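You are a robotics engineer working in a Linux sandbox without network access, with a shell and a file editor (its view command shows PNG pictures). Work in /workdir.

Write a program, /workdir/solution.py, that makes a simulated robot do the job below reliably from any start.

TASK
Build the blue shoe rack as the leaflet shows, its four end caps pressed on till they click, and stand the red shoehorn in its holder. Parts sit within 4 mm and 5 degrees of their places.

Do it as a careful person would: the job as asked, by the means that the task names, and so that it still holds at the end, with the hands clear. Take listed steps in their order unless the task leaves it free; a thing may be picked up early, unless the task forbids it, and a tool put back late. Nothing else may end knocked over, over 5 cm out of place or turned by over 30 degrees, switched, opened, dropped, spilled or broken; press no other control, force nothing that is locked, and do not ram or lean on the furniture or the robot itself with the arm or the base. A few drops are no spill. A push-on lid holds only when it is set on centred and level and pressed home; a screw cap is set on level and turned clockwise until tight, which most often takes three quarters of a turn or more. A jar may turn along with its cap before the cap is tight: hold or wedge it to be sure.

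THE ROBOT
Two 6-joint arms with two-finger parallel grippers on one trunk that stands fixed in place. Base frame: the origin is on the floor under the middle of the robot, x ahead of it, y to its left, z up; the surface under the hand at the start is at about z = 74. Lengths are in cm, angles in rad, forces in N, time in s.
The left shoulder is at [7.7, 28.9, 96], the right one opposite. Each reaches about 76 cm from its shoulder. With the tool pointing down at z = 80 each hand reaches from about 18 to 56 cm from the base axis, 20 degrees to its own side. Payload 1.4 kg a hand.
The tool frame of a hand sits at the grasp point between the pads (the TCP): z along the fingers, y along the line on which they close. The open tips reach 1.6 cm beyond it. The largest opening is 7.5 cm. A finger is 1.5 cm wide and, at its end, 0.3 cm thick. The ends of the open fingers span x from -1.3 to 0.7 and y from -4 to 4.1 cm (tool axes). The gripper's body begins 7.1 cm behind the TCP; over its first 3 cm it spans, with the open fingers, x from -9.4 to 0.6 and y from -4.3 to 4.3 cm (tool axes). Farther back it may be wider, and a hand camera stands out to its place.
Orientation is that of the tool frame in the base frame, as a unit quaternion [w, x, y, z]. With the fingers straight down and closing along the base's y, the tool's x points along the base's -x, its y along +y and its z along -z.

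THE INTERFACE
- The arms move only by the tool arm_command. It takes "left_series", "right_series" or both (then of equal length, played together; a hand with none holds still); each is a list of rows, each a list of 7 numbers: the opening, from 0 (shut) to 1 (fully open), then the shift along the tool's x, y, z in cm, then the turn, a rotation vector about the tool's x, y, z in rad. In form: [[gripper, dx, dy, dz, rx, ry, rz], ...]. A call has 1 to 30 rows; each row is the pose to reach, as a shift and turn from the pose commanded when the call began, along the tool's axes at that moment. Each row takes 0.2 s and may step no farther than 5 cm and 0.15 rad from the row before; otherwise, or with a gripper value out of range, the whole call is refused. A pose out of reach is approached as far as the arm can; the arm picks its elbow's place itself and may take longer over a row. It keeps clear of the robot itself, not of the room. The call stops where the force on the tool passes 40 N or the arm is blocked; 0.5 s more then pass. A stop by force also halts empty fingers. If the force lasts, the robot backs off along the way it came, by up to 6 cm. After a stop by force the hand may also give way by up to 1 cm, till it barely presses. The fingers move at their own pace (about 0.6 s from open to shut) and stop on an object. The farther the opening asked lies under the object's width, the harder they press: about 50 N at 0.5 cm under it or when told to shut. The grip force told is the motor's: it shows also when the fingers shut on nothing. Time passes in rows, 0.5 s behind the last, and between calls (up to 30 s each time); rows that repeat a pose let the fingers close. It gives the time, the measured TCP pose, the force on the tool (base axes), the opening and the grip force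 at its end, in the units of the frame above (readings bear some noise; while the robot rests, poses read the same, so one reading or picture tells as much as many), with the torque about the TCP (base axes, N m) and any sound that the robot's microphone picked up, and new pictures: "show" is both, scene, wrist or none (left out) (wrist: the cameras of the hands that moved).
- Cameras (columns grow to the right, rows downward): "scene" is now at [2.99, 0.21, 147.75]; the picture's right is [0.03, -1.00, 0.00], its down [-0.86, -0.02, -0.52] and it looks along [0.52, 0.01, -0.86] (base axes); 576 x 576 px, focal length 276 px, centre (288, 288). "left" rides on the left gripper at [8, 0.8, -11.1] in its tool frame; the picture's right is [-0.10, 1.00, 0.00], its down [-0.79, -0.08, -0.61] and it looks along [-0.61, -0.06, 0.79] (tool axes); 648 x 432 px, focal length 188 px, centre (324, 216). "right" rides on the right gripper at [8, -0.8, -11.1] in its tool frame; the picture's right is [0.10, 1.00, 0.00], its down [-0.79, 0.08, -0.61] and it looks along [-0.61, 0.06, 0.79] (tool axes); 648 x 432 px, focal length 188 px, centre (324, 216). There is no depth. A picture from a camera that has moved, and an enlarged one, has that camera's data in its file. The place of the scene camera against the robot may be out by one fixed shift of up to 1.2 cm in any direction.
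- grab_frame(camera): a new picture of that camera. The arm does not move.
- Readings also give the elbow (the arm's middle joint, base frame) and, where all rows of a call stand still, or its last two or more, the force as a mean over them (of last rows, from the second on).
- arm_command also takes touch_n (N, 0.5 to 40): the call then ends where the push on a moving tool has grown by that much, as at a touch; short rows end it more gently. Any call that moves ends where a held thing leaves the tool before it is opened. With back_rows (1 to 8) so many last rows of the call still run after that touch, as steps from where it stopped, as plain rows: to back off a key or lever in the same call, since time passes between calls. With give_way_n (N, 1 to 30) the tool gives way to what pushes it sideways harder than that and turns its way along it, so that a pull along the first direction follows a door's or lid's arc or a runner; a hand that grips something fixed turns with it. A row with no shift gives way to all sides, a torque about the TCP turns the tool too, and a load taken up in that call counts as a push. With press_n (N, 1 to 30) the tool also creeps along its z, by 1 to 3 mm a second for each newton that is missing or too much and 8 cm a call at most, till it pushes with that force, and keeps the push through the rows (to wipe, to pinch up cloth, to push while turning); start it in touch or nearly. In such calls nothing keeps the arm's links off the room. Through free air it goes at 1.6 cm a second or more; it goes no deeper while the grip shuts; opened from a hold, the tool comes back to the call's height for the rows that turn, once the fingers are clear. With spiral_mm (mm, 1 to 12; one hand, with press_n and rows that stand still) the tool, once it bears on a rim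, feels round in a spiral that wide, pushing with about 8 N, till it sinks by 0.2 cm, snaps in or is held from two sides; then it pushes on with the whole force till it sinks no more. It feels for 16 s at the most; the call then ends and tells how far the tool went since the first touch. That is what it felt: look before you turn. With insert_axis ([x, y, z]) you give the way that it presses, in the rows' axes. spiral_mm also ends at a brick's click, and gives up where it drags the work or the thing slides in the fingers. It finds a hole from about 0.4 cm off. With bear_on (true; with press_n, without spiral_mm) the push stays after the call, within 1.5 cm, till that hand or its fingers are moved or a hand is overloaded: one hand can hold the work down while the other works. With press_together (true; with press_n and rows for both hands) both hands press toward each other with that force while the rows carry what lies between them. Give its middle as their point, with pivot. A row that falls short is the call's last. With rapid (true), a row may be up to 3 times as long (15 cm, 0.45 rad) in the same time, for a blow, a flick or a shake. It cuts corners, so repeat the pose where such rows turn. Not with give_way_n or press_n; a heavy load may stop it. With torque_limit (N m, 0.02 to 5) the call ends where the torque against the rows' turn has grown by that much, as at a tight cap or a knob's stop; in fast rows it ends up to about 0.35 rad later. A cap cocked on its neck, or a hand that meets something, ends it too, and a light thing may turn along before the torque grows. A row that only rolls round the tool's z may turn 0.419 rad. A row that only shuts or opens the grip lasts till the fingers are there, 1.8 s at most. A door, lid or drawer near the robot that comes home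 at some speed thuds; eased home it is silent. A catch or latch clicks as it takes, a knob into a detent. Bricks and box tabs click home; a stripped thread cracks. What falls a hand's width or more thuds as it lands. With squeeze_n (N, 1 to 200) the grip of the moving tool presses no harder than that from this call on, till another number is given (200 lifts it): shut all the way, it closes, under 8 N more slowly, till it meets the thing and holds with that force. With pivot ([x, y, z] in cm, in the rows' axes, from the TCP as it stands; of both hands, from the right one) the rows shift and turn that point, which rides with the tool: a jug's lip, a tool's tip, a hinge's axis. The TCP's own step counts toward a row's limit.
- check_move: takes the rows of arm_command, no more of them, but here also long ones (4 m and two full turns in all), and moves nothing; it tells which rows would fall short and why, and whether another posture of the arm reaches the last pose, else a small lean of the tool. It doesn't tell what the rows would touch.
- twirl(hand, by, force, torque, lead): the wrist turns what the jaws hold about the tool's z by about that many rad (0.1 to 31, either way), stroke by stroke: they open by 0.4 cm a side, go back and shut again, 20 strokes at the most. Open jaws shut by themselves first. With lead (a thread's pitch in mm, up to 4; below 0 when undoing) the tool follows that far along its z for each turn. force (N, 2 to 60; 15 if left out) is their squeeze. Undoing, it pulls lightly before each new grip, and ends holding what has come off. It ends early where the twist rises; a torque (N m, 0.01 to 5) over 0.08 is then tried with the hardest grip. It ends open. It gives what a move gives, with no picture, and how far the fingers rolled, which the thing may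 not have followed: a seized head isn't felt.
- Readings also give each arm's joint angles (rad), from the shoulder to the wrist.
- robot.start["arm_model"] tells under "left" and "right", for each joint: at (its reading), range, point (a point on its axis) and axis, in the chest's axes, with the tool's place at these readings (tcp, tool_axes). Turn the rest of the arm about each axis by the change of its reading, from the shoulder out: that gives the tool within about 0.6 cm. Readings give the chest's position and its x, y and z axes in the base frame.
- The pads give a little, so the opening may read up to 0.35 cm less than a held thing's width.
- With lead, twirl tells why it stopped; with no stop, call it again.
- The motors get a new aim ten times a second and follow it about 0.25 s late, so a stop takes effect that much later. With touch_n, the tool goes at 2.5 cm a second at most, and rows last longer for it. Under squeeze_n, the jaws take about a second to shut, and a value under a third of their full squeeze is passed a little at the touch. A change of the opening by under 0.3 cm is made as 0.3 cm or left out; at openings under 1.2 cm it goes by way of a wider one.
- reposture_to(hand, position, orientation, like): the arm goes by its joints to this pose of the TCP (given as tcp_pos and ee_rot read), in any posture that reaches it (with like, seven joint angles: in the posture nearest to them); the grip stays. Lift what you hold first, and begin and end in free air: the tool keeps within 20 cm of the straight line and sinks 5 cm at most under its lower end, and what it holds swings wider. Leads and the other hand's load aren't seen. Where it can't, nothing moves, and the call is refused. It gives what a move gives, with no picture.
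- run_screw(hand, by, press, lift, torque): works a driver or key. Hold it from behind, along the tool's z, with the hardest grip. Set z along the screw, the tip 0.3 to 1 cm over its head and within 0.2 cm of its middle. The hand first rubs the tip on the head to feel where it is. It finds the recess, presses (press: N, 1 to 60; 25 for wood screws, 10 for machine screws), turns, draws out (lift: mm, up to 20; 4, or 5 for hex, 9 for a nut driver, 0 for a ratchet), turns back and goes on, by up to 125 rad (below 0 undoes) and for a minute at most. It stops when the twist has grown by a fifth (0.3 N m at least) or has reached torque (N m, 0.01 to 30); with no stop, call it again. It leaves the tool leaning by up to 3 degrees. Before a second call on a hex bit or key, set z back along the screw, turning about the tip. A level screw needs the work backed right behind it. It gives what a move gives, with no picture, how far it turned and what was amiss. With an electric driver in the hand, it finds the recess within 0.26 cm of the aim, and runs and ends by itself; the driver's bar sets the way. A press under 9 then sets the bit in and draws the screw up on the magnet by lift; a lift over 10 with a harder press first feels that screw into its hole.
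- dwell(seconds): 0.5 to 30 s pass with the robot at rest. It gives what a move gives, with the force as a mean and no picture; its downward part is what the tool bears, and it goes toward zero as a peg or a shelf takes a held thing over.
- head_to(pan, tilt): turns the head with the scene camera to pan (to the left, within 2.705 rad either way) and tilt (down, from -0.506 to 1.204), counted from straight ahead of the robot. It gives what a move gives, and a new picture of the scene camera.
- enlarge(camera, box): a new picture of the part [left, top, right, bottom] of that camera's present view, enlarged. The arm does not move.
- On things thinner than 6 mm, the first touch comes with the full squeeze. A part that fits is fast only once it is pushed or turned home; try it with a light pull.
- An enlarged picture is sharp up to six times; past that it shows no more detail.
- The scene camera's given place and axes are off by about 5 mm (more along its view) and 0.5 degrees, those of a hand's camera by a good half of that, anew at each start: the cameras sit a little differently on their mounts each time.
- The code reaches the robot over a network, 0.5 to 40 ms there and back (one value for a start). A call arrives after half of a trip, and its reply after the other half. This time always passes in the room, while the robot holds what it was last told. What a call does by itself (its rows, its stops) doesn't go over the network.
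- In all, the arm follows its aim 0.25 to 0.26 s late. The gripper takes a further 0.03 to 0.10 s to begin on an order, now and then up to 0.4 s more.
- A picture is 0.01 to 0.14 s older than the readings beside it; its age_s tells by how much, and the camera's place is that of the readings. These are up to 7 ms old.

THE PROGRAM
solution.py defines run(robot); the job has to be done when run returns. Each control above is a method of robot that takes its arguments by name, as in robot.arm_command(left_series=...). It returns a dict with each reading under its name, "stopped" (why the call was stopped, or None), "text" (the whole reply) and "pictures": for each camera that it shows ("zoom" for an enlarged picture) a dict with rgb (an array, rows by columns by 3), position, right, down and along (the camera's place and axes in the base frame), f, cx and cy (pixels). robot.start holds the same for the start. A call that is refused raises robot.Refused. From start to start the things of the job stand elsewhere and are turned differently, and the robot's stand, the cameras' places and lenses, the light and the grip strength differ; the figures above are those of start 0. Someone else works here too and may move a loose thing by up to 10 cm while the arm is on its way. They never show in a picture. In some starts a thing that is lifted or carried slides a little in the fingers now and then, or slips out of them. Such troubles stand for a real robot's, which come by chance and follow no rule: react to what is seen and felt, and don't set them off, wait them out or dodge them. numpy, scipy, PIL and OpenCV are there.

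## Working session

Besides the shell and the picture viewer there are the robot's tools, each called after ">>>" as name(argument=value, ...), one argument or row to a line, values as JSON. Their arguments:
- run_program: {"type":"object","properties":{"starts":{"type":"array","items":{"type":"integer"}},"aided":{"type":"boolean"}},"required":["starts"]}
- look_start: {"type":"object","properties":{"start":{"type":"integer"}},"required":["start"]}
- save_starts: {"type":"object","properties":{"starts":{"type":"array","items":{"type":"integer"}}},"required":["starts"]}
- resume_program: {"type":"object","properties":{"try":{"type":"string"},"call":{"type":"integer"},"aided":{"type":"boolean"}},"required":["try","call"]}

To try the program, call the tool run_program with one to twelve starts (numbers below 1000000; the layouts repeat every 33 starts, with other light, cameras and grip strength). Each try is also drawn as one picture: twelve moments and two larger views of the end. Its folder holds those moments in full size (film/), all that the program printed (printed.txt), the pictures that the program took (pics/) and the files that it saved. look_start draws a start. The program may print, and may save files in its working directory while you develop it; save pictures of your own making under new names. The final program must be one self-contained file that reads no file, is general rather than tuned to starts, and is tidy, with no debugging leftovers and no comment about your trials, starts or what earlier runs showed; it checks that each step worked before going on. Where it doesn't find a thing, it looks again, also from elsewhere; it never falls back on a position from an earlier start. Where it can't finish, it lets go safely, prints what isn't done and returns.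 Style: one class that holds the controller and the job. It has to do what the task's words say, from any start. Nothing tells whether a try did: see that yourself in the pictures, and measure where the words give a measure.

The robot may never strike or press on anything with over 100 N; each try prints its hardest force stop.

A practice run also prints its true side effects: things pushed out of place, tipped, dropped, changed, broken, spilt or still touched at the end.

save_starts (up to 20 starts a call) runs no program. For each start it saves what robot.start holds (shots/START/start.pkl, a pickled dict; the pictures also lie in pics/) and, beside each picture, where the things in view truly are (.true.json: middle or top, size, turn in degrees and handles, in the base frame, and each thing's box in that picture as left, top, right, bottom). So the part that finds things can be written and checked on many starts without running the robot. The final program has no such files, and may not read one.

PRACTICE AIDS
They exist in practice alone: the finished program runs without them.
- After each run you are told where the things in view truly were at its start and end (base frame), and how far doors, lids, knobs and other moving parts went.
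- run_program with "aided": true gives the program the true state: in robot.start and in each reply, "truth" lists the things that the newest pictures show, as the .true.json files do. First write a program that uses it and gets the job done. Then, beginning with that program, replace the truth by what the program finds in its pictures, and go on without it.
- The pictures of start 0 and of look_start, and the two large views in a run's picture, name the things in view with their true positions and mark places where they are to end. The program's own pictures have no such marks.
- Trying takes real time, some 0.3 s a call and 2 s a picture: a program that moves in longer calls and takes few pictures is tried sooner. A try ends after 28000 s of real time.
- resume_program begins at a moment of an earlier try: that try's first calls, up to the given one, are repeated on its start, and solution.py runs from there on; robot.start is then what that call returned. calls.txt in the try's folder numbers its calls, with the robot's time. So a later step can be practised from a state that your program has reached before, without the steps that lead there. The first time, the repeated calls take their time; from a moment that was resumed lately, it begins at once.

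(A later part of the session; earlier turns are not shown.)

View /workdir/pics/t.png

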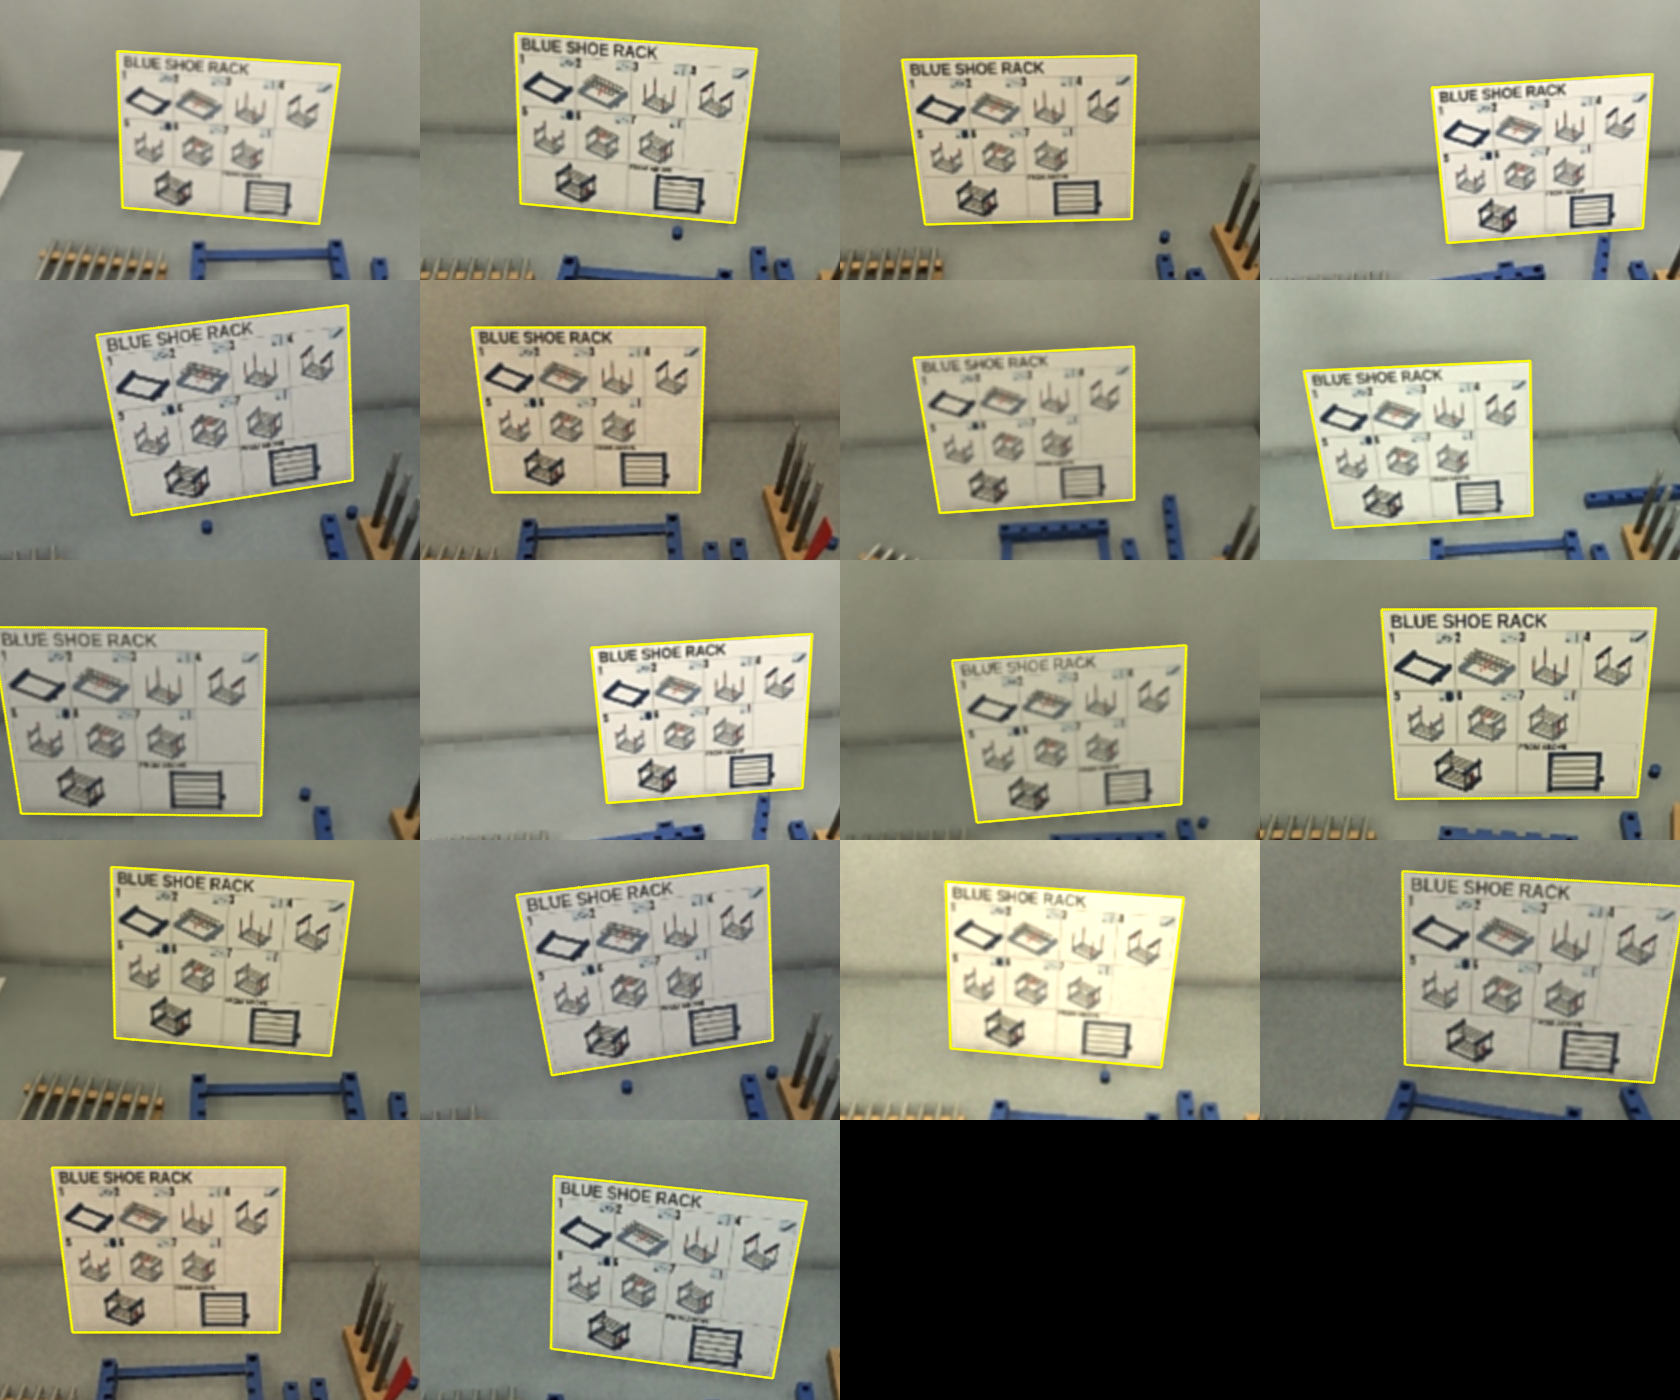

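```bash
cd /workdir && wc -l src/*.py && cat src/f_job.py | sed -n 1,420p
```

```text
   119 src/a_geom.py
   178 src/b_shapes.py
   344 src/c_fit.py
   158 src/d_kin.py
    84 src/e_find.py
   207 src/e_plan.py
   824 src/f_job.py
  1914 total


# ---------------------------------------------------------------- the job

TRIES = 8
Plan = namedtuple("Plan", "cost arm part grip goal")
Guess = namedtuple("Guess", "T spread views odds share evidence", defaults=(1, 0, 0))


class Setback(Exception):
    """A step went wrong, and may be tried again after a new look at the table."""


def camera_pose(picture):
    axes = np.stack([picture[name] for name in ("right", "down", "along")], 1)
    return pose(picture["position"], Rotation.from_matrix(axes).as_matrix())


def obstacle(T, low, high):
    return Body(T, Shape("grey", [(low, high)], solids=[corners(low, high)]))


def cheapest(options):
    return min(options, key=lambda option: option.cost)


class ShoeRack:
    """Controls the robot and does the job."""
    NUDGED = np.array([0.25, 0.25, 0, 0, 0, 0.015])
    LEANING = (0.08, 0.08, 0.03, 0.02, 0.07, 0.03)
    ROUGH = (1.0, 1.0, 0, 0, 0, 0.06)
    TOSSED = (0.8, 0.8, 0.7, 0.09, 0.09, 0.06)
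    BENT = (0.15, 0.15, 0.15, 0.012, 0.012, 0.012)
    SLID = np.array([0.15, 0.015, 0.15, 0.003, 0.06, 0.003])
    PRESS = 33
    LOOKOUTS = np.array([(55.0, -28), (50, -55), (68, -35), (35, -35), (58, -5), (50, 15), (68, 5), (55, 35), (32, 20)])
    WORK, WORK_RANGE = np.array([38.0, -6.0, -0.87]), np.array([4.0, 6.0, 0.35])

    def __init__(self, robot):
        self.robot, self.belief, self.reply = robot, Belief(), robot.start
        self.left, self.right = self.arms = [Arm(side, robot.start["arm_model"][side]) for side in ("left", "right")]
        self.head, self.lenses = self.belief.add(Body(np.eye(4)), (0.7, 0.7, 0.9, 0.009, 0.009, 0.009)), {}
        for arm in self.arms:
            self.belief.add(arm, Arm.SPREAD)
            self.belief.add(arm.camera, (0.25, 0.25, 0.25, 0.005, 0.005, 0.005))
            arm.take_readings(robot.start, self.belief)
            arm.aim = arm.read
            arm.camera.T = inv(arm.read) @ camera_pose(robot.start["pictures"][arm.side])
            self.lenses[arm] = View(robot.start["pictures"][arm.side], arm.camera)
        self.scenery = [obstacle(np.eye(4), (-20, -48, 0), (16.5, 48, 90))]
        self.steps, self.clicked, self.eyes = leaflet_steps(), False, [None]
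        self.seats = list(itertools.chain(*self.steps.values()))
        self.things, self.lost, self.trail = [], {}, []
        self.foot, self.tray, self.stand = self.holders = self.add(FOOT, BASES), self.add(TRAY), self.add(STAND)
        for y in TRAY_SLOTS:
            self.add(RAIL, RAILS, pose((0, y, 2.0)) @ LYING, self.tray, (0.02, 0.03, 0.05, 0.002, 0.002, 0))
        self.add(HORN, HORNS, flat(STAND_SLOTS[0], 0, STAND_FLOOR, -QUARTER), self.stand, self.LEANING)
        for x in STAND_SLOTS[1:]:
            self.add(POST, POSTS, pose((x, 0, STAND_FLOOR)), self.stand, (0.04, 0.04, 0.02, 0.004, 0.004, 0))
        for body in [*self.holders, *(self.add(seat.kind.shape, seat.kind) for seat in self.seats if seat.bearer is POSTS)]:
            self.lose(body)

    def add(self, shape, kind=None, T=np.eye(4), parent=None, spread=(0,) * 6):
        self.things.append(self.belief.add(Body(T, shape, parent, kind), spread))
        return self.things[-1]

    def lose(self, body, homes=()):
        """Marks a body to be looked for, first at some homes (parent, pose). A holder still counts as being in the way."""
        self.lost[body] = list(homes)
        if body in self.things and body not in self.holders:
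            self.things.remove(body)

    def regain(self, body):
        del self.lost[body]
        if body not in self.things:
            self.things.append(body)

    def loose(self, *kinds):
        return [thing for thing in self.things if thing.kind in kinds and thing not in self.seated(*kinds)]

    def seated(self, *kinds):
        return [seat.part for seat in self.seats if seat.part and seat.kind in kinds]

    def free_arms(self):
        return [arm for arm in self.arms if not arm.held]

    @staticmethod
    def need(condition, otherwise):
        if not condition:
            raise Setback(otherwise)

    # ------------------------------------------------------------ moving

    def command(self, arm, reads):
        """Sends the tool through poses, given as its readings should show them, and tells whether it got through."""
        rows = np.c_[np.full(len(reads), arm.opening / arm.WIDEST), gap(arm.aim, np.array(reads))]
        self.reply = reply = self.robot.arm_command(**{arm.side + "_series": rows.tolist()})
        arm.take_readings(reply, self.belief)
        arm.aim = arm.read if reply["stopped"] else reads[-1]
        self.clicked |= bool(re.search("heard.*(snap|click)", reply["text"]))
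        if arm.held and (arm.width < arm.held.kind.width - 0.45 or "left the tool" in str(reply["stopped"])):
            part, arm.held = arm.held, None
            part.put(part.world())
            self.lose(part, self.trail)
            self.set_fingers(arm, part.kind.opening)
            raise Setback("the %s slipped out of the fingers" % part.kind.name)
        return not reply["stopped"]

    def follow(self, arm, poses, trust=1.0):
        """Sends the tool through true poses. Later moves make up for a share, trust, of what it ends up trailing by."""
        reads, stations = [arm.aim], arm.read_pose(np.array([*poses, poses[-1], poses[-1]]))
        self.need(size(gap(stations[-1], poses[-1])[:3]) < 12 and arm.inverse(poses[-1])[1] > -0.3, "a pose is out of reach")
        for read in stations:
            reads += between(reads[-1], read, 4.0, 0.12)
        arrived = all(self.command(arm, reads[k:k + 24]) for k in range(1, len(reads), 24))
        arm.allow_for_trailing(trust)
        return arrived

    def move(self, arm, T, pace=1.5, trust=1.0):
        """Moves the tool straight to a pose, by pace cm a row at most, and so slowly that the soft wrist keeps up."""
        start = arm.true_pose(arm.aim)
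        rows = np.abs(arm.inverse(T)[0] - arm.inverse(start)[0])[2:].max() / 0.022
        return self.follow(arm, between(start, T, min(pace, (size(gap(start, T)[:3]) + 0.1) / (rows + 0.1)), 0.06), trust)

    def settle(self, arm, T, within, points=((0, 0, 0),)):
        """Brings the tool to a pose exactly, so that some points of its frame miss their places by less than within.

        Friction makes each joint trail its command. It trails by about the same amount each time it arrives from
        the same side, so the tool comes from above with every joint, as it does when it goes on downward.
        """
        q, above = arm.inverse(np.array([T, raised(T, 1.3)]))[0]
        extra = np.sign(above - q + 0.003) * np.maximum(arm.PLAY - np.abs(above - q), 0)
        dip = (apply(T, points) - apply(arm.forward(q + extra), points))[:, 2].max()
        above = above + (above - q) * max(dip, 0) / 1.3
        back = above + extra - q
        way = arm.forward([above, *(q + share * back for share in (1, 1, 0.7, 0.45, 0.25, 0.1, 0))])
        near = size(gap(arm.T, T)[:3]) < 3 or self.move(arm, raised(T, 1.0))
        for _ in range(5):
            self.need(near and self.follow(arm, way, 0), "the %s hand met something" % arm.side)
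            miss = size((apply(arm.T, points) - apply(T, points)) * [1, 1, 0.3]).max()
            arm.allow_for_trailing(np.interp(miss, (0.12, 0.35), (0.4, 0.9)))
            if miss < within:
                break

    def travel(self, arm, q):
        """Takes the arm round all obstacles to the joint angles q, with the other arm parked."""
        other = self.arms[arm is self.left]
        if size((other.joints() - other.PARK) * other.STRIDE) > 6 and q is not arm.PARK:
            self.travel(other, other.PARK)
        room, joints = self.room(arm, [arm.held]), []
        routes = (room.path(arm, arm.joints(), q, arm.hand_balls(), berth) for berth in (2.2, 1.4, 0.8, 0.4))
        route = next(filter(None, routes), None)
        self.need(route, "there is no free way for the %s arm" % arm.side)
        for a, b in chain(route):
            count = int(max(size((b - a) * arm.STRIDE) / 2.6, np.abs(b - a).sum() / 0.085)) + 3
            share = np.arange(1, count + 1) / count
            joints += [a + s * (b - a) for s in share - 0.06 * np.sin(2 * np.pi * share)]
        if not self.follow(arm, arm.forward(joints)):
            raise Setback("the %s arm was stopped on its way" % arm.side)

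    def go(self, arm, T):
        self.travel(arm, arm.inverse(T)[0])

    def park(self):
        for arm in self.arms:
            if size((arm.joints() - arm.PARK) * arm.STRIDE) > 6:
                self.travel(arm, arm.PARK)

    def set_fingers(self, arm, opening):
        arm.opening = opening
        self.command(arm, [arm.aim] * 5)

    def room(self, arm, without=(), imagined=(), least=Room.ROOMY):
        """What the arm has to keep clear of while the other one is parked."""
        other = self.arms[arm is self.left]
        balls = other.balls(other.PARK)
        bodies = [body for body in self.things if body not in without]
        return Room(bodies + self.scenery + list(imagined), balls[balls[:, 3] > 1], least)

    # ------------------------------------------------------------ looking

    def screens(self, arm):
        """The bodies and the balls that may block the sight of an arm's camera, or else the head's."""
        balls = np.vstack([each.balls(each.joints()) for each in self.arms if each is not arm])
        return self.things + ([arm, *arm.fingers] if arm else []), balls

    def view(self, arm=None, around=None, border=0.0):
        """A picture from an arm's camera, or else the head's, enlarged round some points if they are given."""
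        name, lens = arm.side if arm else "scene", self.lenses[arm]
        if around is None:
            picture = self.robot.grab_frame(camera=name)["pictures"][name]
        else:
            pixels, depth = lens.project(np.reshape(around, (-1, 3)))
            half = ((np.ptp(pixels, axis=0) / 2 + border * lens.f / max(depth.min(), 3)) / lens.size).max()
            half = np.ceil(np.clip(half, 1 / 12, 1 / 2) * 72) / 72 * lens.size
            centre = np.clip((pixels.min(0) + pixels.max(0)) / 2, half, lens.size - half).round()
            picture = self.robot.enlarge(camera=name, box=np.r_[centre - half, centre + half].round().tolist())["pictures"]["zoom"]
        return View(picture, lens.camera, *self.screens(arm))

    def sees(self, arm, body):
        """Whether most of a body is in the sight of an arm's camera, or else the head's."""
        lens, (solids, balls) = self.lenses[arm], self.screens(arm)
        points = np.vstack([body.hull(), apply(body.world(), body.shape.balls[:, :3])])
        pixels, depth = lens.project(points)
        covered = hidden(lens.camera.world()[:3, 3], points, [each for each in solids if body not in each.lineage()], balls)
        return (lens.shows(pixels) & (depth > 2) & ~covered).mean() > 0.5

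    def closeups(self, body, border, eyes):
        return [self.view(arm, body.hull(), border) for arm in eyes if self.sees(arm, body)]

    def observe(self, views, targets, landmarks=()):
        """Fits the targets and landmarks to the views, and keeps the result if every target matches."""
        fit = Fit(self.belief, views, list(dict.fromkeys([*targets, *landmarks]))).solve(*targets)
        matched = all(fit.share(body) > (body.kind if body.kind and body.parent in self.arms else body.shape).match for body in targets)
        fit.accept() if matched else fit.undo()
        return matched

    def family(self, body):
        """A body, and all that rides on it."""
        return [body] + [thing for thing in self.things if body in thing.lineage()[1:]]

    def weigh(self, body, guess):
        """Fits a body near a guessed pose. Edges that are unduly hidden count against it, and so does a pose in which
        it would lie in another thing or float in the air."""
        shape, family = body.shape, self.family(body)
        body.put(guess.T)
        self.belief.doubt(body, guess.spread, afresh=True)
        self.belief.doubt(body, (0, 0, 2.0 * (shape.colour == "grey"), 0, 0, 0), guess.T)
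        fit = Fit(self.belief, guess.views, [body] + [each for each in family[1:] if each.kind is not RAILS]).search().refine()
        T, due = body.T, 0.4 * len(guess.views) * shape.weights(shape.outline(np.full(3, 99.0))).sum()
        fit.undo()
        points, radii = apply(T, shape.balls[:, :3]), shape.balls[:, 3]
        others = Room([thing for thing in self.things if thing not in family])
        possible = (others.distance(points) - radii < -0.35).mean() < 0.3 and others.gap_to(points, radii) < 0.9
        return guess._replace(T=T, share=possible * fit.share(weighted=True, least=due + 1), evidence=guess.odds * fit.evidence())

    def guesses(self, body, view, eyes):
        """Sets of poses in which a body may lie where a view hints at it: on the table, and then on other things."""
        shape, family = body.shape, self.family(body)
        chart = Chart(view, [thing for thing in self.things if thing not in family] + self.scenery)
        for place in chart.places(shape, 4, Room(self.scenery)):
            body.put(place @ shape.resting(shape.rolls[0]))
            views, ray = self.closeups(body, 5, eyes), view.camera.world()[:3, 3] - body.middle()
            for lift in [0] if body in self.holders else [0, 1.5, 3]:
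                yield [Guess(shifted(place, lift * ray / ray[2]) @ turned(2, yaw) @ shape.resting(roll),
                             self.TOSSED if lift else self.ROUGH, views, 1 - 0.2 * (lift > 0) - 0.08 * (roll != 0))
                       for roll in shape.rolls for yaw in degrees(0, 360, 45 if shape is CAP and roll == QUARTER else 180)[1:]]

    def find(self, body, view, eyes):
        """Searches a view of the table for a body, and fits it to close-ups."""
        least, found, last = 0.7 if body.shape.colour == "grey" else body.shape.match, [], body.world()
        for guesses in self.guesses(body, view, eyes):
            found += [guess for guess in (self.weigh(body, guess) for guess in guesses) if guess.share > least]
            if any(guess.share > 0.78 for guess in found):
                break
        best = max(found, key=lambda guess: guess.evidence, default=Guess(last, self.ROUGH, []))
        body.put(best.T)
        self.belief.doubt(body, best.spread, afresh=True)
        return self.observe(best.views, [body], [each for each in self.family(body) if each.kind is not RAILS])

    def find_at_home(self, part, eyes):
        for part.parent, part.T in self.lost[part]:
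            self.belief.doubt(part, np.hypot(self.LEANING, (0, 0, 0.6, 0, 0, 0)), part.world(), afresh=True)
            if self.observe(self.closeups(part, 3, eyes), [part], [part.parent]):
                return True
        return False

    def scan(self, arm, bodies):
        """Looks for lost bodies with an arm's camera, or else the head's, the largest first."""
        view, eyes, missed = self.view(arm), list(dict.fromkeys([*self.eyes, arm])), []
        landmarks = [body for body in self.holders if arm and body not in self.lost and self.sees(arm, body)]
        if landmarks:
            self.observe([view], landmarks[:1], landmarks)
        for body in sorted(bodies, key=lambda body: -body.shape.radius):
            if self.find_at_home(body, eyes) or body.shape not in missed and self.find(body, view, eyes):
                self.regain(body)
            else:
                missed += [FRAME, CAP] if body is self.foot else [body.shape]

    def overlook(self, arm, point):
        """Takes an arm's camera to where it looks down on a point of the table."""
        heading = np.arctan2(*(point[:2] - arm.base[:2])[::-1])
        tools = np.array([tool((*(point[:2] - back * np.array([np.cos(yaw), np.sin(yaw)])), TABLE + 25), yaw, tilt)
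                          for yaw in heading + np.radians([0, -20, 20]) for back in (12, 6, 18, 26) for tilt in (0, 0.3)])
        costs = self.room(arm).strain(arm, tools, arm.opening)
        if np.isfinite(costs).any():
            self.go(arm, tools[costs.argmin()])

    def get_ready(self):
        """Turns the head to the table, raises the arms out of its view, and learns how the hands' cameras sit."""
        picture = self.robot.head_to(pan=0.0, tilt=0.95)["pictures"]["scene"]
        self.head.T, self.lenses[None] = camera_pose(picture), View(picture, self.head)
        for arm in self.arms:
            self.move(arm, raised(arm.T, max(0, TABLE + 30 - arm.T[2, 3])), 3)
        self.park()
        for arm in self.arms:
            self.observe([self.view(arm, np.vstack([finger.hull()[:4] for finger in arm.fingers]), 2)], arm.fingers)

    def survey(self):
        """Finds the holders, what stands round them and the small parts, and learns how the arms' readings err."""
        self.scan(None, [body for body in self.holders if body in self.lost])
        self.need(self.lost.keys().isdisjoint(self.holders), "the foot, the rails or the posts are not to be seen")
        chart = Chart(self.view(), self.things)
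        edge, half = chart.leaflet()
        self.scenery[1:] = [obstacle(chart.wall(self.stand.hull()[:, 1].min()), (-60, -30, 0), (60, 0.5, 100)),
                            obstacle(edge, (0, -half, 0), (20, half, 35)),
                            obstacle(flat(45, self.tray.hull()[:, 1].max() + 6, TABLE), (-30, 0, 0), (50, 40, 18))]
        self.scan(None, self.lost)
        for arm, holder in zip(self.arms, (self.tray, self.stand)):
            for target in (self.foot, holder):
                self.overlook(arm, target.middle())
                self.observe([self.view(arm)], [target], [self.foot, holder, *self.loose(FRAMES)])
        self.eyes = [None, *self.arms]
        if self.lost:
            self.review()

    def inspect(self):
        """Checks that the parts built in so far are still at their seats."""
        seats = [seat for seat in self.seats if seat.part and seat.kind is not CAPS]
        rack = [self.foot] + [seat.part for seat in seats]
        self.jolt(1)
        views = [self.view(arm, np.vstack([body.hull() for body in rack]), 2) for arm in self.eyes if self.sees(arm, self.foot)]
        fit = Fit(self.belief, views, rack).solve(self.foot)
        fit.undo()
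        for seat in seats:
            if fit.share(self.foot) > FOOT.match and fit.share(seat.part) < 0.55 * seat.part.shape.match:
                self.lose(seat.part, [(self.foot, seat.T)])
                seat.part = None

    def review(self):
        """Parks the arms, checks that all things are where they were, and searches for those that are not."""
        self.park()
        for body in [thing for thing in self.things if thing.parent is None and thing not in self.lost]:
            self.belief.doubt(body, self.NUDGED)
            if not self.observe(self.closeups(body, 4, [None]), [body]):
                self.belief.doubt(body, 2 * self.NUDGED)
                views = self.closeups(body, 4, self.eyes)
                if views and not self.observe(views, [body]):
                    self.lose(body)
        if self.foot not in self.lost:
            self.inspect()
        for arm in (None, self.right, self.left):
            if self.lost:
                self.scan(arm, self.lost)
        for point in self.LOOKOUTS:
            arm = self.arms[int(point[1] < 0)]
            if self.lost and not arm.held:
                self.overlook(arm, point)
                self.scan(arm, self.lost)

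    # ------------------------------------------------------------ planning

    def plans(self, part, goals, imagined=(), without=()):
        """For each goal pose, the cheapest way for one arm to take the part there with one grip."""
        kind, best = part.kind, [Plan(np.inf, None, part, None, goal) for goal in goals]
        for arm in self.free_arms():
            room = self.room(arm, [part, *without], imagined)
            costs, tools = room.stances(arm, kind, part.world(), kind.opening)
            costs = costs + kind.costs
            for k, goal in enumerate(goals if np.isfinite(costs).any() else ()):
                total = costs + room.stances(arm, kind, goal, kind.slack, costs < costs.min() + 8)[0]
                if total.min() < best[k].cost:
                    best[k] = Plan(total.min(), arm, part, inv(part.world()) @ tools[total.argmin()], goal)
        return best

    def handiness(self, part, imagined=(), without=()):
        """The least cost at which an arm could take hold of the part."""
        kind, rooms = part.kind, {arm: self.room(arm, [part, *without], imagined) for arm in self.arms}
        return min((room.stances(arm, kind, part.world(), kind.opening)[0] + kind.costs).min() for arm, room in rooms.items())

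    def free_spots(self, part, roll, count, imagined=()):
        """Poses in which the part, tipped by roll, could lie on the table with room round it, the handiest first."""
        yaws = [0.0] if part.kind is CAPS and not roll else degrees(0, 340, 20)
        x, y, yaw = (grid.ravel() for grid in np.meshgrid(np.arange(25, 62, 2.0), np.arange(-48, 40, 2.0), yaws))
        spots = flat(x, y, TABLE, yaw) @ part.shape.resting(roll)
        points = apply(spots, part.shape.balls[:, :3])
        room = Room([body for body in self.things if body is not part] + self.scenery + list(imagined))
        space = (room.distance(points) - part.shape.balls[:, 3]).min(1)
        ranks = np.hypot(x - 34, y + 28) / 10 + np.maximum(6 - space, 0)
        ranks[(space < 1.8) | (points[..., 0].min(1) < 24)] = np.inf
        chosen = []
        while len(chosen) < count and np.isfinite(ranks.min()):
            k = ranks.argmin()
            chosen.append(spots[k])
            ranks[(np.hypot(x - x[k], y - y[k]) < 7) & (yaw == yaw[k])] = np.inf
        return np.reshape(chosen, (-1, 4, 4))

    def stopover(self, part, goals, imagined=()):
        """The cheapest plan that lays the part down where it can go on to one of the goals, or at least is handier.

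        Its cost includes that of going on. A part that has fallen over is let go so tipped that it falls back by one face.
        """
        shape, roll = part.shape, part.shape.roll_in(part.world())
        tip = np.sign(roll) * (0 in shape.rolls)
        fall = inv(shape.resting(roll - tip)) @ shape.resting(roll - tip * QUARTER)
        spots = raised(self.free_spots(part, roll - tip, 150 if tip else 60, imagined), 0.45 * abs(tip))
        best, wanted = Plan(np.inf, None, part, None, None), np.inf if tip else self.handiness(part) - 5
        for plan in sorted(self.plans(part, spots), key=lambda plan: plan.cost)[:60]:
            if plan.cost < best.cost:
                ghost = Body(plan.goal @ fall, shape, kind=part.kind)
                onward = cheapest(self.plans(ghost, goals, imagined, [part])).cost
                if onward > 7 and wanted > 0:
                    handiness = self.handiness(ghost, imagined, [part])
                    onward = min(onward, 6 + handiness) if handiness < wanted else onward
                if plan.cost + onward < best.cost - 0.5:
                    best = plan._replace(cost=plan.cost + onward)
        return best

    def next_move(self, parts, goal, bearable):
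        """A plan that takes one of some parts to the goal or, if that costs more than is bearable, to a stopover."""
        plan = cheapest(self.plans(part, [goal])[0] for part in parts)
        if plan.cost > bearable and parts[0].parent not in (self.tray, self.stand):
            plan = cheapest([plan._replace(cost=1.5 * plan.cost)] + [self.stopover(part, [goal]) for part in parts])
        return plan

    def backwardness(self, part, goal):
        """Parts at the goal are taken first, then those that lie about, and last those on which another lies."""
        if part.parent not in (self.tray, self.stand):
            return int(self.miss(part, goal) > 3)
        strays = Room([other for other in self.loose(part.kind) if not other.parent])
```

```bash
cd /workdir && cat src/f_job.py | sed -n 420,900p
```

```text
        strays = Room([other for other in self.loose(part.kind) if not other.parent])
        return 2 + int(strays.distance(apply(part.world(), part.shape.balls[:, :3])).min() < 1.2)

    # ------------------------------------------------------------ handling

    def spot(self, arm, part):
        """Fits a part that is to be picked up, and its holder, to the picture of the hand's camera."""
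        root, views = part.lineage()[-1], [self.view(arm)]
        for _ in range(3):
            if self.observe(views, [root if root is self.tray else part], [root]):
                return
            self.belief.doubt(arm, self.BENT, arm.T @ pose(-Arm.TIP))
            self.belief.doubt(part, self.BENT)
            self.belief.doubt(root, self.NUDGED)
        raise Setback("the %s is not where it was" % part.kind.name)

    def grasp(self, plan):
        """Brings the fingers from above a part round it, steered by the hand's camera, and shuts them."""
        arm, part, kind = plan.arm, plan.part, plan.part.kind
        self.belief.doubt(part.lineage()[-1], self.NUDGED)
        if kind is HORNS:
            self.belief.doubt(part, self.LEANING, part.world())
        for _ in range(3):
            self.spot(arm, part)
            miss = size(gap(arm.T, part.world() @ plan.grip @ BACK_OFF)[:3])
            self.settle(arm, part.world() @ plan.grip @ BACK_OFF, 0.2)
            if miss < 1:
                break
        self.need(self.move(arm, raised(part.world() @ plan.grip, 0.15)), "the hand was stopped at the %s" % kind.name)
        self.spot(arm, part)
        if size(gap(arm.T, part.world() @ plan.grip)[:3]) > 0.22:
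            self.settle(arm, part.world() @ plan.grip, 0.15)
        self.set_fingers(arm, 0)
        self.need(abs(arm.width - kind.width) < 0.6, "the fingers missed the %s" % kind.name)

    def pick(self, plan):
        """Takes hold of a part and lifts it."""
        arm, part, kind = plan.arm, plan.part, plan.part.kind
        arm.opening, above = kind.opening, part.world() @ plan.grip @ BACK_OFF
        self.trail = [(part.parent, part.T)] if part.parent else []
        self.go(arm, above)
        try:
            self.grasp(plan)
        except Setback:
            self.set_fingers(arm, kind.opening)
            self.move(arm, above)
            self.lose(part, self.trail)
            raise
        arm.held = part
        self.belief.attach(part, arm)
        miss = gap(np.eye(4), part.T @ plan.grip)
        part.T = step(miss * [1, 0, 1, 0, 1, 0]) @ inv(plan.grip)
        self.belief.doubt(part, (0.03, 0.05, 0.03, 0.015, 0.01, 0.015), arm.T)
        self.need(self.move(arm, raised(arm.T, kind.rise)), "the %s could not be lifted" % kind.name)

    def let_go(self, arm, parent):
        part, arm.held = arm.held, None
        self.set_fingers(arm, part.kind.slack)
        self.belief.attach(part, parent)
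        self.move(arm, arm.T @ BACK_OFF)

    def best_turn(self, arm, goal):
        """The goal pose of the held part, turned so that the arm reaches it best."""
        part = arm.held
        goals = goal @ part.kind.turns
        costs = self.room(arm, [part], least=Room.TIGHT).station(arm, part.kind, goals @ inv(part.T), part.kind.slack)
        if not np.isfinite(costs).any():
            self.put_away(arm)
            raise Setback("the %s needs a new grip" % part.kind.name)
        return goals[costs.argmin()]

    def set_down(self, arm, goal):
        """Lays the held part on the table at a pose."""
        part, goal = arm.held, self.best_turn(arm, goal)
        self.go(arm, raised(goal, part.kind.rise) @ inv(part.T))
        self.belief.doubt(part, self.SLID, arm.T)
        self.observe([self.view(arm)], [part])
        self.move(arm, raised(goal, 1.2) @ inv(part.T))
        self.move(arm, raised(goal, 0.05) @ inv(part.T), 0.5, trust=0)
        self.let_go(arm, None)
        part.put(goal)
        self.belief.doubt(part, (0.5, 0.5, 0, 0, 0, 0.03), afresh=True)
        lying = raised(part.shape.resting(part.shape.roll_in(goal)), TABLE)
        if size(goal[2, 2:] - lying[2, 2:]) > 0.02 or not self.observe([self.view(arm)], [part]):
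            self.lose(part)

    def shift(self, plan):
        """Moves a part to another place on the table."""
        self.pick(plan)
        self.belief.doubt(plan.part, (0.1, 0.1, 0.1, 0.05, 0.03, 0.02), plan.arm.T)
        self.observe([self.view(plan.arm)], [plan.part])
        self.set_down(plan.arm, plan.goal)
        if plan.part in self.lost:
            self.review()

    def put_away(self, arm):
        """Lays the held part on any free spot that the arm reaches with its present grip, to be looked at anew."""
        part, room = arm.held, self.room(arm, [arm.held])
        for roll, drop in itertools.product((*part.shape.rolls, 0), (0.0, 0.7)):
            spots = raised(self.free_spots(part, roll, 200), drop)[:, None] @ part.kind.turns[None, ::3]
            costs = room.station(arm, part.kind, spots @ inv(part.T), part.kind.slack)
            if np.isfinite(costs).any():
                self.set_down(arm, spots.reshape(-1, 4, 4)[costs.argmin()])
                return self.lose(part)
        raise Setback("there is no room to lay the %s down" % part.kind.name)

    # ------------------------------------------------------------ fitting parts to the rack

    def place_of(self, seat):
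        """The pose of a seat in the room, moved along with the parts that bear it."""
        T = self.foot.T @ seat.T
        bearers = [each for each in self.seats if each.kind is seat.bearer and each.part]
        if not bearers:
            return T
        meant, actual = apply(raised(T, seat.kind.depth), seat.kind.joints), []
        for point in meant:
            bearer = min(bearers, key=lambda each: size((self.foot.T @ each.T)[:2, 3] - point[:2]))
            actual.append(apply(bearer.part.world() @ inv(self.foot.T @ bearer.T), point))
        (ax, ay, _), (bx, by, _) = meant[-1] - meant[0], actual[-1] - actual[0]
        yaw = np.arctan2(ax * by - ay * bx, ax * bx + ay * by)
        return pose(T[:3, 3] + np.mean(actual - meant, 0), spin(2, yaw) @ T[:3, :3])

    def watch(self, arm, part):
        """Fits a part at its seat, and the rack, to pictures from both hands and the head."""
        joints = apply(part.world(), part.kind.joints)
        views = [self.view(arm), self.view(self.arms[arm is self.left], joints, 12)]
        views += [self.view(None, joint, 6) for joint in joints]
        if part.kind is not RAILS:
            views += [self.view(arm, joint, 3.5) for joint in joints]
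        return self.observe(views, [self.foot, part], self.seated(POSTS, FRAMES))

    def jolt(self, share):
        """Allows for the rack having been pushed or shaken."""
        self.belief.doubt(self.foot, share * self.NUDGED)
        for post in self.seated(POSTS):
            self.belief.doubt(post, share * np.array([0.01, 0.01, 0, 0.008, 0.008, 0]), post.world())
        for frame in self.seated(FRAMES):
            self.belief.doubt(frame, share * np.array([0.12, 0.12, 0, 0, 0, 0.008]))

    @staticmethod
    def miss(part, T, upward=1.0):
        """How far the points at which a part meets the rack are from where the pose T has them, at the most."""
        here, there = apply(part.world(), part.kind.joints), apply(T, part.kind.joints)
        return min(size((here - ends) * [1, 1, upward]).max() for ends in (there, there[::-1]))

    def sight(self, arm, part, slid):
        """Looks at a part at its seat, allowing for some sliding in the fingers, and for much more if it isn't found."""
        for share in (slid, 3):
            self.belief.doubt(part, share * self.SLID, arm.T)
            self.jolt(share)
            if self.watch(arm, part):
                return True
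        return False

    def line_up(self, arm, over):
        """Brings the held part, by sight, to hover exactly at the mouth of its seat. over gives its pose at a height."""
        part, kind = arm.held, arm.held.kind
        for slid in (1, 0.1, 0.1, 0.1, 0.1):
            self.need(self.sight(arm, part, slid), "the %s and its seat are not to be seen" % kind.name)
            hover = over(kind.depth + 0.35)
            miss = self.miss(part, hover, 0.3)
            if miss > kind.play:
                self.settle(arm, hover @ inv(part.T), kind.play, apply(part.T, kind.joints))
            if miss < 0.25:
                break
        self.need(miss < 0.8, "the %s cannot be lined up with its seat" % kind.name)

    def lower(self, arm, over):
        """Lowers the held part toward its seat until it meets something, and tells how deep it got."""
        part, kind = arm.held, arm.held.kind
        for depth in np.minimum((0.15 + kind.shove, 0.7 + kind.shove, 2.2, 3.2, np.inf), kind.depth):
            self.move(arm, over(kind.depth - depth) @ inv(part.T), 0.25, trust=0)
            reached = over(kind.depth)[2, 3] - part.world()[2, 3]
            allowed = 0.15 if arm.force[2] > 22 * kind.shove else kind.shove * (1 + 0.3 * depth)
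            if depth == kind.depth or depth - reached > allowed:
                return reached

    def shows_inside(self, arm, over):
        """Whether the cameras show every joint of the held part well inside its seat."""
        part, kind = arm.held, arm.held.kind
        seen = self.sight(arm, part, 0.6)
        return seen and self.miss(part, over(0), 0) < 0.5 and self.miss(part, over(0)) < kind.depth - kind.caught

    def insert(self, arm, seat):
        """Sets the held part lightly on its seat, again and again until it sinks in."""
        part, kind = arm.held, arm.held.kind
        upright = self.place_of(seat)
        offset = inv(upright) @ self.best_turn(arm, upright @ kind.release)

        def over(height):
            return raised(self.place_of(seat) @ offset, height)

        self.go(arm, over(kind.rise) @ inv(part.T))
        for _ in range(12):
            self.line_up(arm, over)
            if self.lower(arm, over) > kind.caught and self.shows_inside(arm, over) or self.clicked:
                return
            self.move(arm, raised(arm.T, over(kind.depth + 1.2)[2, 3] - part.world()[2, 3]), 0.8, trust=0)
            self.settle(arm, over(kind.depth + 0.6) @ inv(part.T), 0.3)
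        raise Setback("the %s would not go into its seat" % kind.name)

    def press(self, arm):
        """Presses straight down, harder and harder, until something clicks or the force is reached.

        The arm bends aside under the load, so each push is aimed against what it has strayed so far.
        """
        start, against = arm.T, np.zeros(6)
        for depth in np.arange(0.4, 7.5, 0.4):
            self.follow(arm, [raised(start @ step(against), -depth)], trust=0)
            level = raised(start, arm.T[2, 3] - start[2, 3])
            if self.clicked or arm.force[2] > self.PRESS or self.reply["stopped"] or size(gap(start, arm.T)[:3]) > 1.8:
                break
            against = (against - 0.7 * gap(level, arm.T)) * (depth + 0.8) / (depth + 0.4)
        self.move(arm, raised(level, 0.2), 0.6, trust=0)

    def press_from_above(self, arm, cap):
        """Presses on the top of a cap with the tips of the shut fingers."""
        self.set_fingers(arm, 0)
        touch = pose(apply(cap.world(), (0, 0, CAP_HEIGHT)), arm.T[:3, :3]) @ pose((-0.4, 0, -1.65))
        self.settle(arm, raised(touch, 0.4), 0.2)
        self.press(arm)
        self.move(arm, arm.T @ BACK_OFF)

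    def fetch(self, kind, goal):
        """Picks up a loose part of a kind with a grip that suits the goal, by way of the table if need be."""
        for bearable in (9, 10, 10, 10, 99, 99):
            ranks = {part: self.backwardness(part, goal) for part in self.loose(kind)}
            self.need(ranks, "no %s is to be seen" % kind.name)
            plans = (self.next_move([part for part in ranks if ranks[part] == rank], goal, bearable)
                     for rank in sorted(set(ranks.values())))
            plan = next((plan for plan in plans if plan.arm), None)
            self.need(plan, "no %s is within reach" % kind.name)
            if plan.goal is goal:
                self.pick(plan)
                return plan.arm
            self.shift(plan)
        raise Setback("no %s can be brought to its seat" % kind.name)

    def sits(self, part, seat):
        return self.miss(part, self.place_of(seat)) < 0.35

    def fit_part(self, seat):
        """Takes a loose part to a seat of the rack, and checks that it sits there."""
        kind = seat.kind
        arm = next((arm for arm in self.arms if arm.held), None) or self.fetch(kind, self.place_of(seat) @ kind.release)
        part, self.clicked = arm.held, False
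        self.trail.append((self.foot, inv(self.foot.T) @ self.place_of(seat)))
        self.insert(arm, seat)
        if kind is CAPS and not self.clicked:
            self.press(arm)
        self.let_go(arm, self.foot)
        self.check_seat(arm, part, seat)
        for _ in range(3):
            if kind is CAPS and not self.clicked:
                self.press_from_above(arm, part)
                self.check_seat(arm, part, seat)
        self.need(self.clicked if kind is CAPS else self.sits(part, seat), "the %s does not sit" % kind.name)
        return part

    def check_seat(self, arm, part, seat):
        """Finds a part that has been let go at its seat."""
        part.put(self.place_of(seat), self.foot)
        self.belief.doubt(part, (0.1, 0.1, 0.2, 0.01, 0.01, 0.01), afresh=True)
        if part.kind is HORNS:
            self.belief.doubt(part, self.LEANING, part.world())
        self.jolt(1)
        if not self.watch(arm, part):
            self.jolt(4)
            if not self.watch(arm, part) and not self.clicked:
                self.lose(part, self.trail)
                raise Setback("the %s is not at its seat" % part.kind.name)

    # ------------------------------------------------------------ the steps

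    def skeleton(self, T, *kinds):
        """The foot with its parts of some kinds, as they would stand if it lay at the pose T."""
        return [Body(T, FOOT)] + [Body(place, kind.shape) for kind in kinds for place in self.places_for(kind, T)]

    def places_for(self, kind, T):
        return [T @ seat.T for seat in self.seats if seat.kind is kind]

    def foot_goals(self, middle, spread):
        """Poses for the foot round a middle (x, y, yaw), the best first, each with the small parts that are in its way."""
        offsets = np.array(list(itertools.product(np.linspace(-1.5, 1.5, 15), repeat=3)))
        offsets = offsets[size(offsets) < 1.6]
        x, y, yaw = (middle + offsets * spread).T
        goals, small = flat(x, y, TABLE, yaw), self.loose(FRAMES, CAPS)
        points, radii = apply(goals, FOOT.balls[:, :3]), FOOT.balls[:, 3]
        fixed = Room([body for body in self.things if body not in [self.foot, *small]] + self.scenery)
        space = (fixed.distance(points) - radii).min(1)
        outside = [np.maximum(np.abs(apply(inv(goals), part.hull())[..., :2]) - [14.8, 11.2], 0) for part in small]
        in_way = np.array([np.minimum(size(out).min(1), (Room([part]).distance(points) - radii).min(1)) < 2
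                           for part, out in zip(small, outside)]).reshape(-1, len(goals))
        ranks = size(offsets) ** 2 + 1.5 * in_way.sum(0) + np.maximum(4 - space, 0)
        return [(goals[k], list(itertools.compress(small, in_way[:, k]))) for k in np.argsort(ranks) if space[k] > 1.5][:25]

    def foot_plans(self):
        """Moves that bring the foot toward the work place: it is turned in two stages if need be, and its way is cleared first."""
        work = flat(*self.WORK[:2], TABLE, self.WORK[2])
        halfway = self.WORK + (0, 0, yaw_of(inv(work) @ self.foot.T) / 2)
        for middle, spread in ((self.WORK, self.WORK_RANGE), (halfway, self.WORK_RANGE * (2.5, 2, 1))):
            for goal, blockers in self.foot_goals(middle, spread):
                plan = self.plans(self.foot, [goal], without=blockers)[0]
                if plan.arm and blockers:
                    plan = self.clear_away(blockers[0], goal if middle is self.WORK else work, Body(goal, FOOT))
                if plan.arm:
                    yield plan

    def place_foot(self, allowed):
        """Brings the foot to where both arms reach all its seats, unless it is no farther from there than allowed."""
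        for limit in [allowed] + [1.8] * 10:
            offset = np.r_[self.foot.T[:2, 3] - self.WORK[:2], wrap(yaw_of(self.foot.T) - self.WORK[2])]
            if size(offset / self.WORK_RANGE) < limit:
                return
            plan = next(self.foot_plans(), None)
            self.need(plan or limit < 1.8, "the foot cannot be brought within reach")
            if plan:
                self.shift(plan)
        raise Setback("the foot does not stay within reach")

    def clear_away(self, part, T, *imagined):
        """A plan that lays a frame or a cap where it is handy for a rack at the pose T."""
        rack = self.skeleton(T, POSTS, *[FRAMES] * (part.kind is CAPS))
        return self.stopover(part, self.places_for(part.kind, T), [*rack, *imagined])

    def make_way(self):
        """Moves frames and caps that the growing rack would put out of reach."""
        for part in self.loose(FRAMES, CAPS):
            rack = self.skeleton(self.foot.T, POSTS, *[FRAMES] * (part.kind is CAPS))
            if part in self.things and self.handiness(part, rack, self.loose(POSTS)) > max(self.handiness(part) + 2, 6):
                plan = self.clear_away(part, self.foot.T)
                if plan.arm:
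                    self.shift(plan)

    def open_steps(self):
        return [name for name, seats in self.steps.items() if not all(seat.part for seat in seats)]

    def advance(self):
        """Fills the farthest empty seat of the first step that is not done."""
        seats = [seat for seat in self.steps[self.open_steps()[0]] if not seat.part]
        kind = seats[0].kind
        for arm in self.arms:
            if arm.held and arm.held.kind is not kind:
                self.put_away(arm)
                self.review()
        if not self.seated(RAILS):
            self.place_foot(1.8)
        if kind is POSTS and not self.seated(POSTS):
            self.make_way()
        seat = max(seats, key=lambda seat: size(self.place_of(seat)[:3, 3] - self.arms[kind is not RAILS].base))
        present = [part for part in self.loose(kind) if kind is not CAPS and part.parent is self.foot and self.sits(part, seat)]
        seat.part = present[0] if present else self.fit_part(seat)

    def recover(self, failures):
        """Lays down what is better gripped anew, and has a new look at everything."""
        for arm in self.arms:
            if arm.held and arm.held.kind in (BASES, FRAMES, CAPS, RAILS, POSTS)[:3 if failures < 3 else 5]:
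                self.put_away(arm)
        self.review()

    def attempt(self, action, *arguments):
        """Tries an action until it works."""
        for failures in range(TRIES):
            try:
                if failures:
                    self.recover(failures)
                return action(*arguments)
            except Setback as setback:
                print("Setback:", setback)
                if failures == TRIES - 1:
                    raise

    def assemble(self):
        """Works through the leaflet, and looks the rack over after each of its steps."""
        for _ in range(2 * len(self.seats)):
            before = self.open_steps()
            self.attempt(self.advance)
            if self.open_steps() != before:
                self.attempt(self.review)
            if not self.open_steps():
                return
        raise Setback("parts keep leaving their seats")

    def give_up(self, reason):
        """Lets go safely, takes the hands clear, and tells what is not done."""
        print("Stopped because %s. Not done: %s." % (reason, ", ".join(self.open_steps()) or "the last check"))
        for arm in self.arms:
            with contextlib.suppress(Setback, self.robot.Refused):
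                if arm.held:
                    self.put_away(arm)
        with contextlib.suppress(Setback, self.robot.Refused):
            self.park()

    def work(self):
        try:
            self.get_ready()
            self.attempt(self.survey)
            self.attempt(self.place_foot, 1.2)
            self.assemble()
        except (Setback, self.robot.Refused) as trouble:
            self.give_up(trouble)


def run(robot):
    ShoeRack(robot).work()
```

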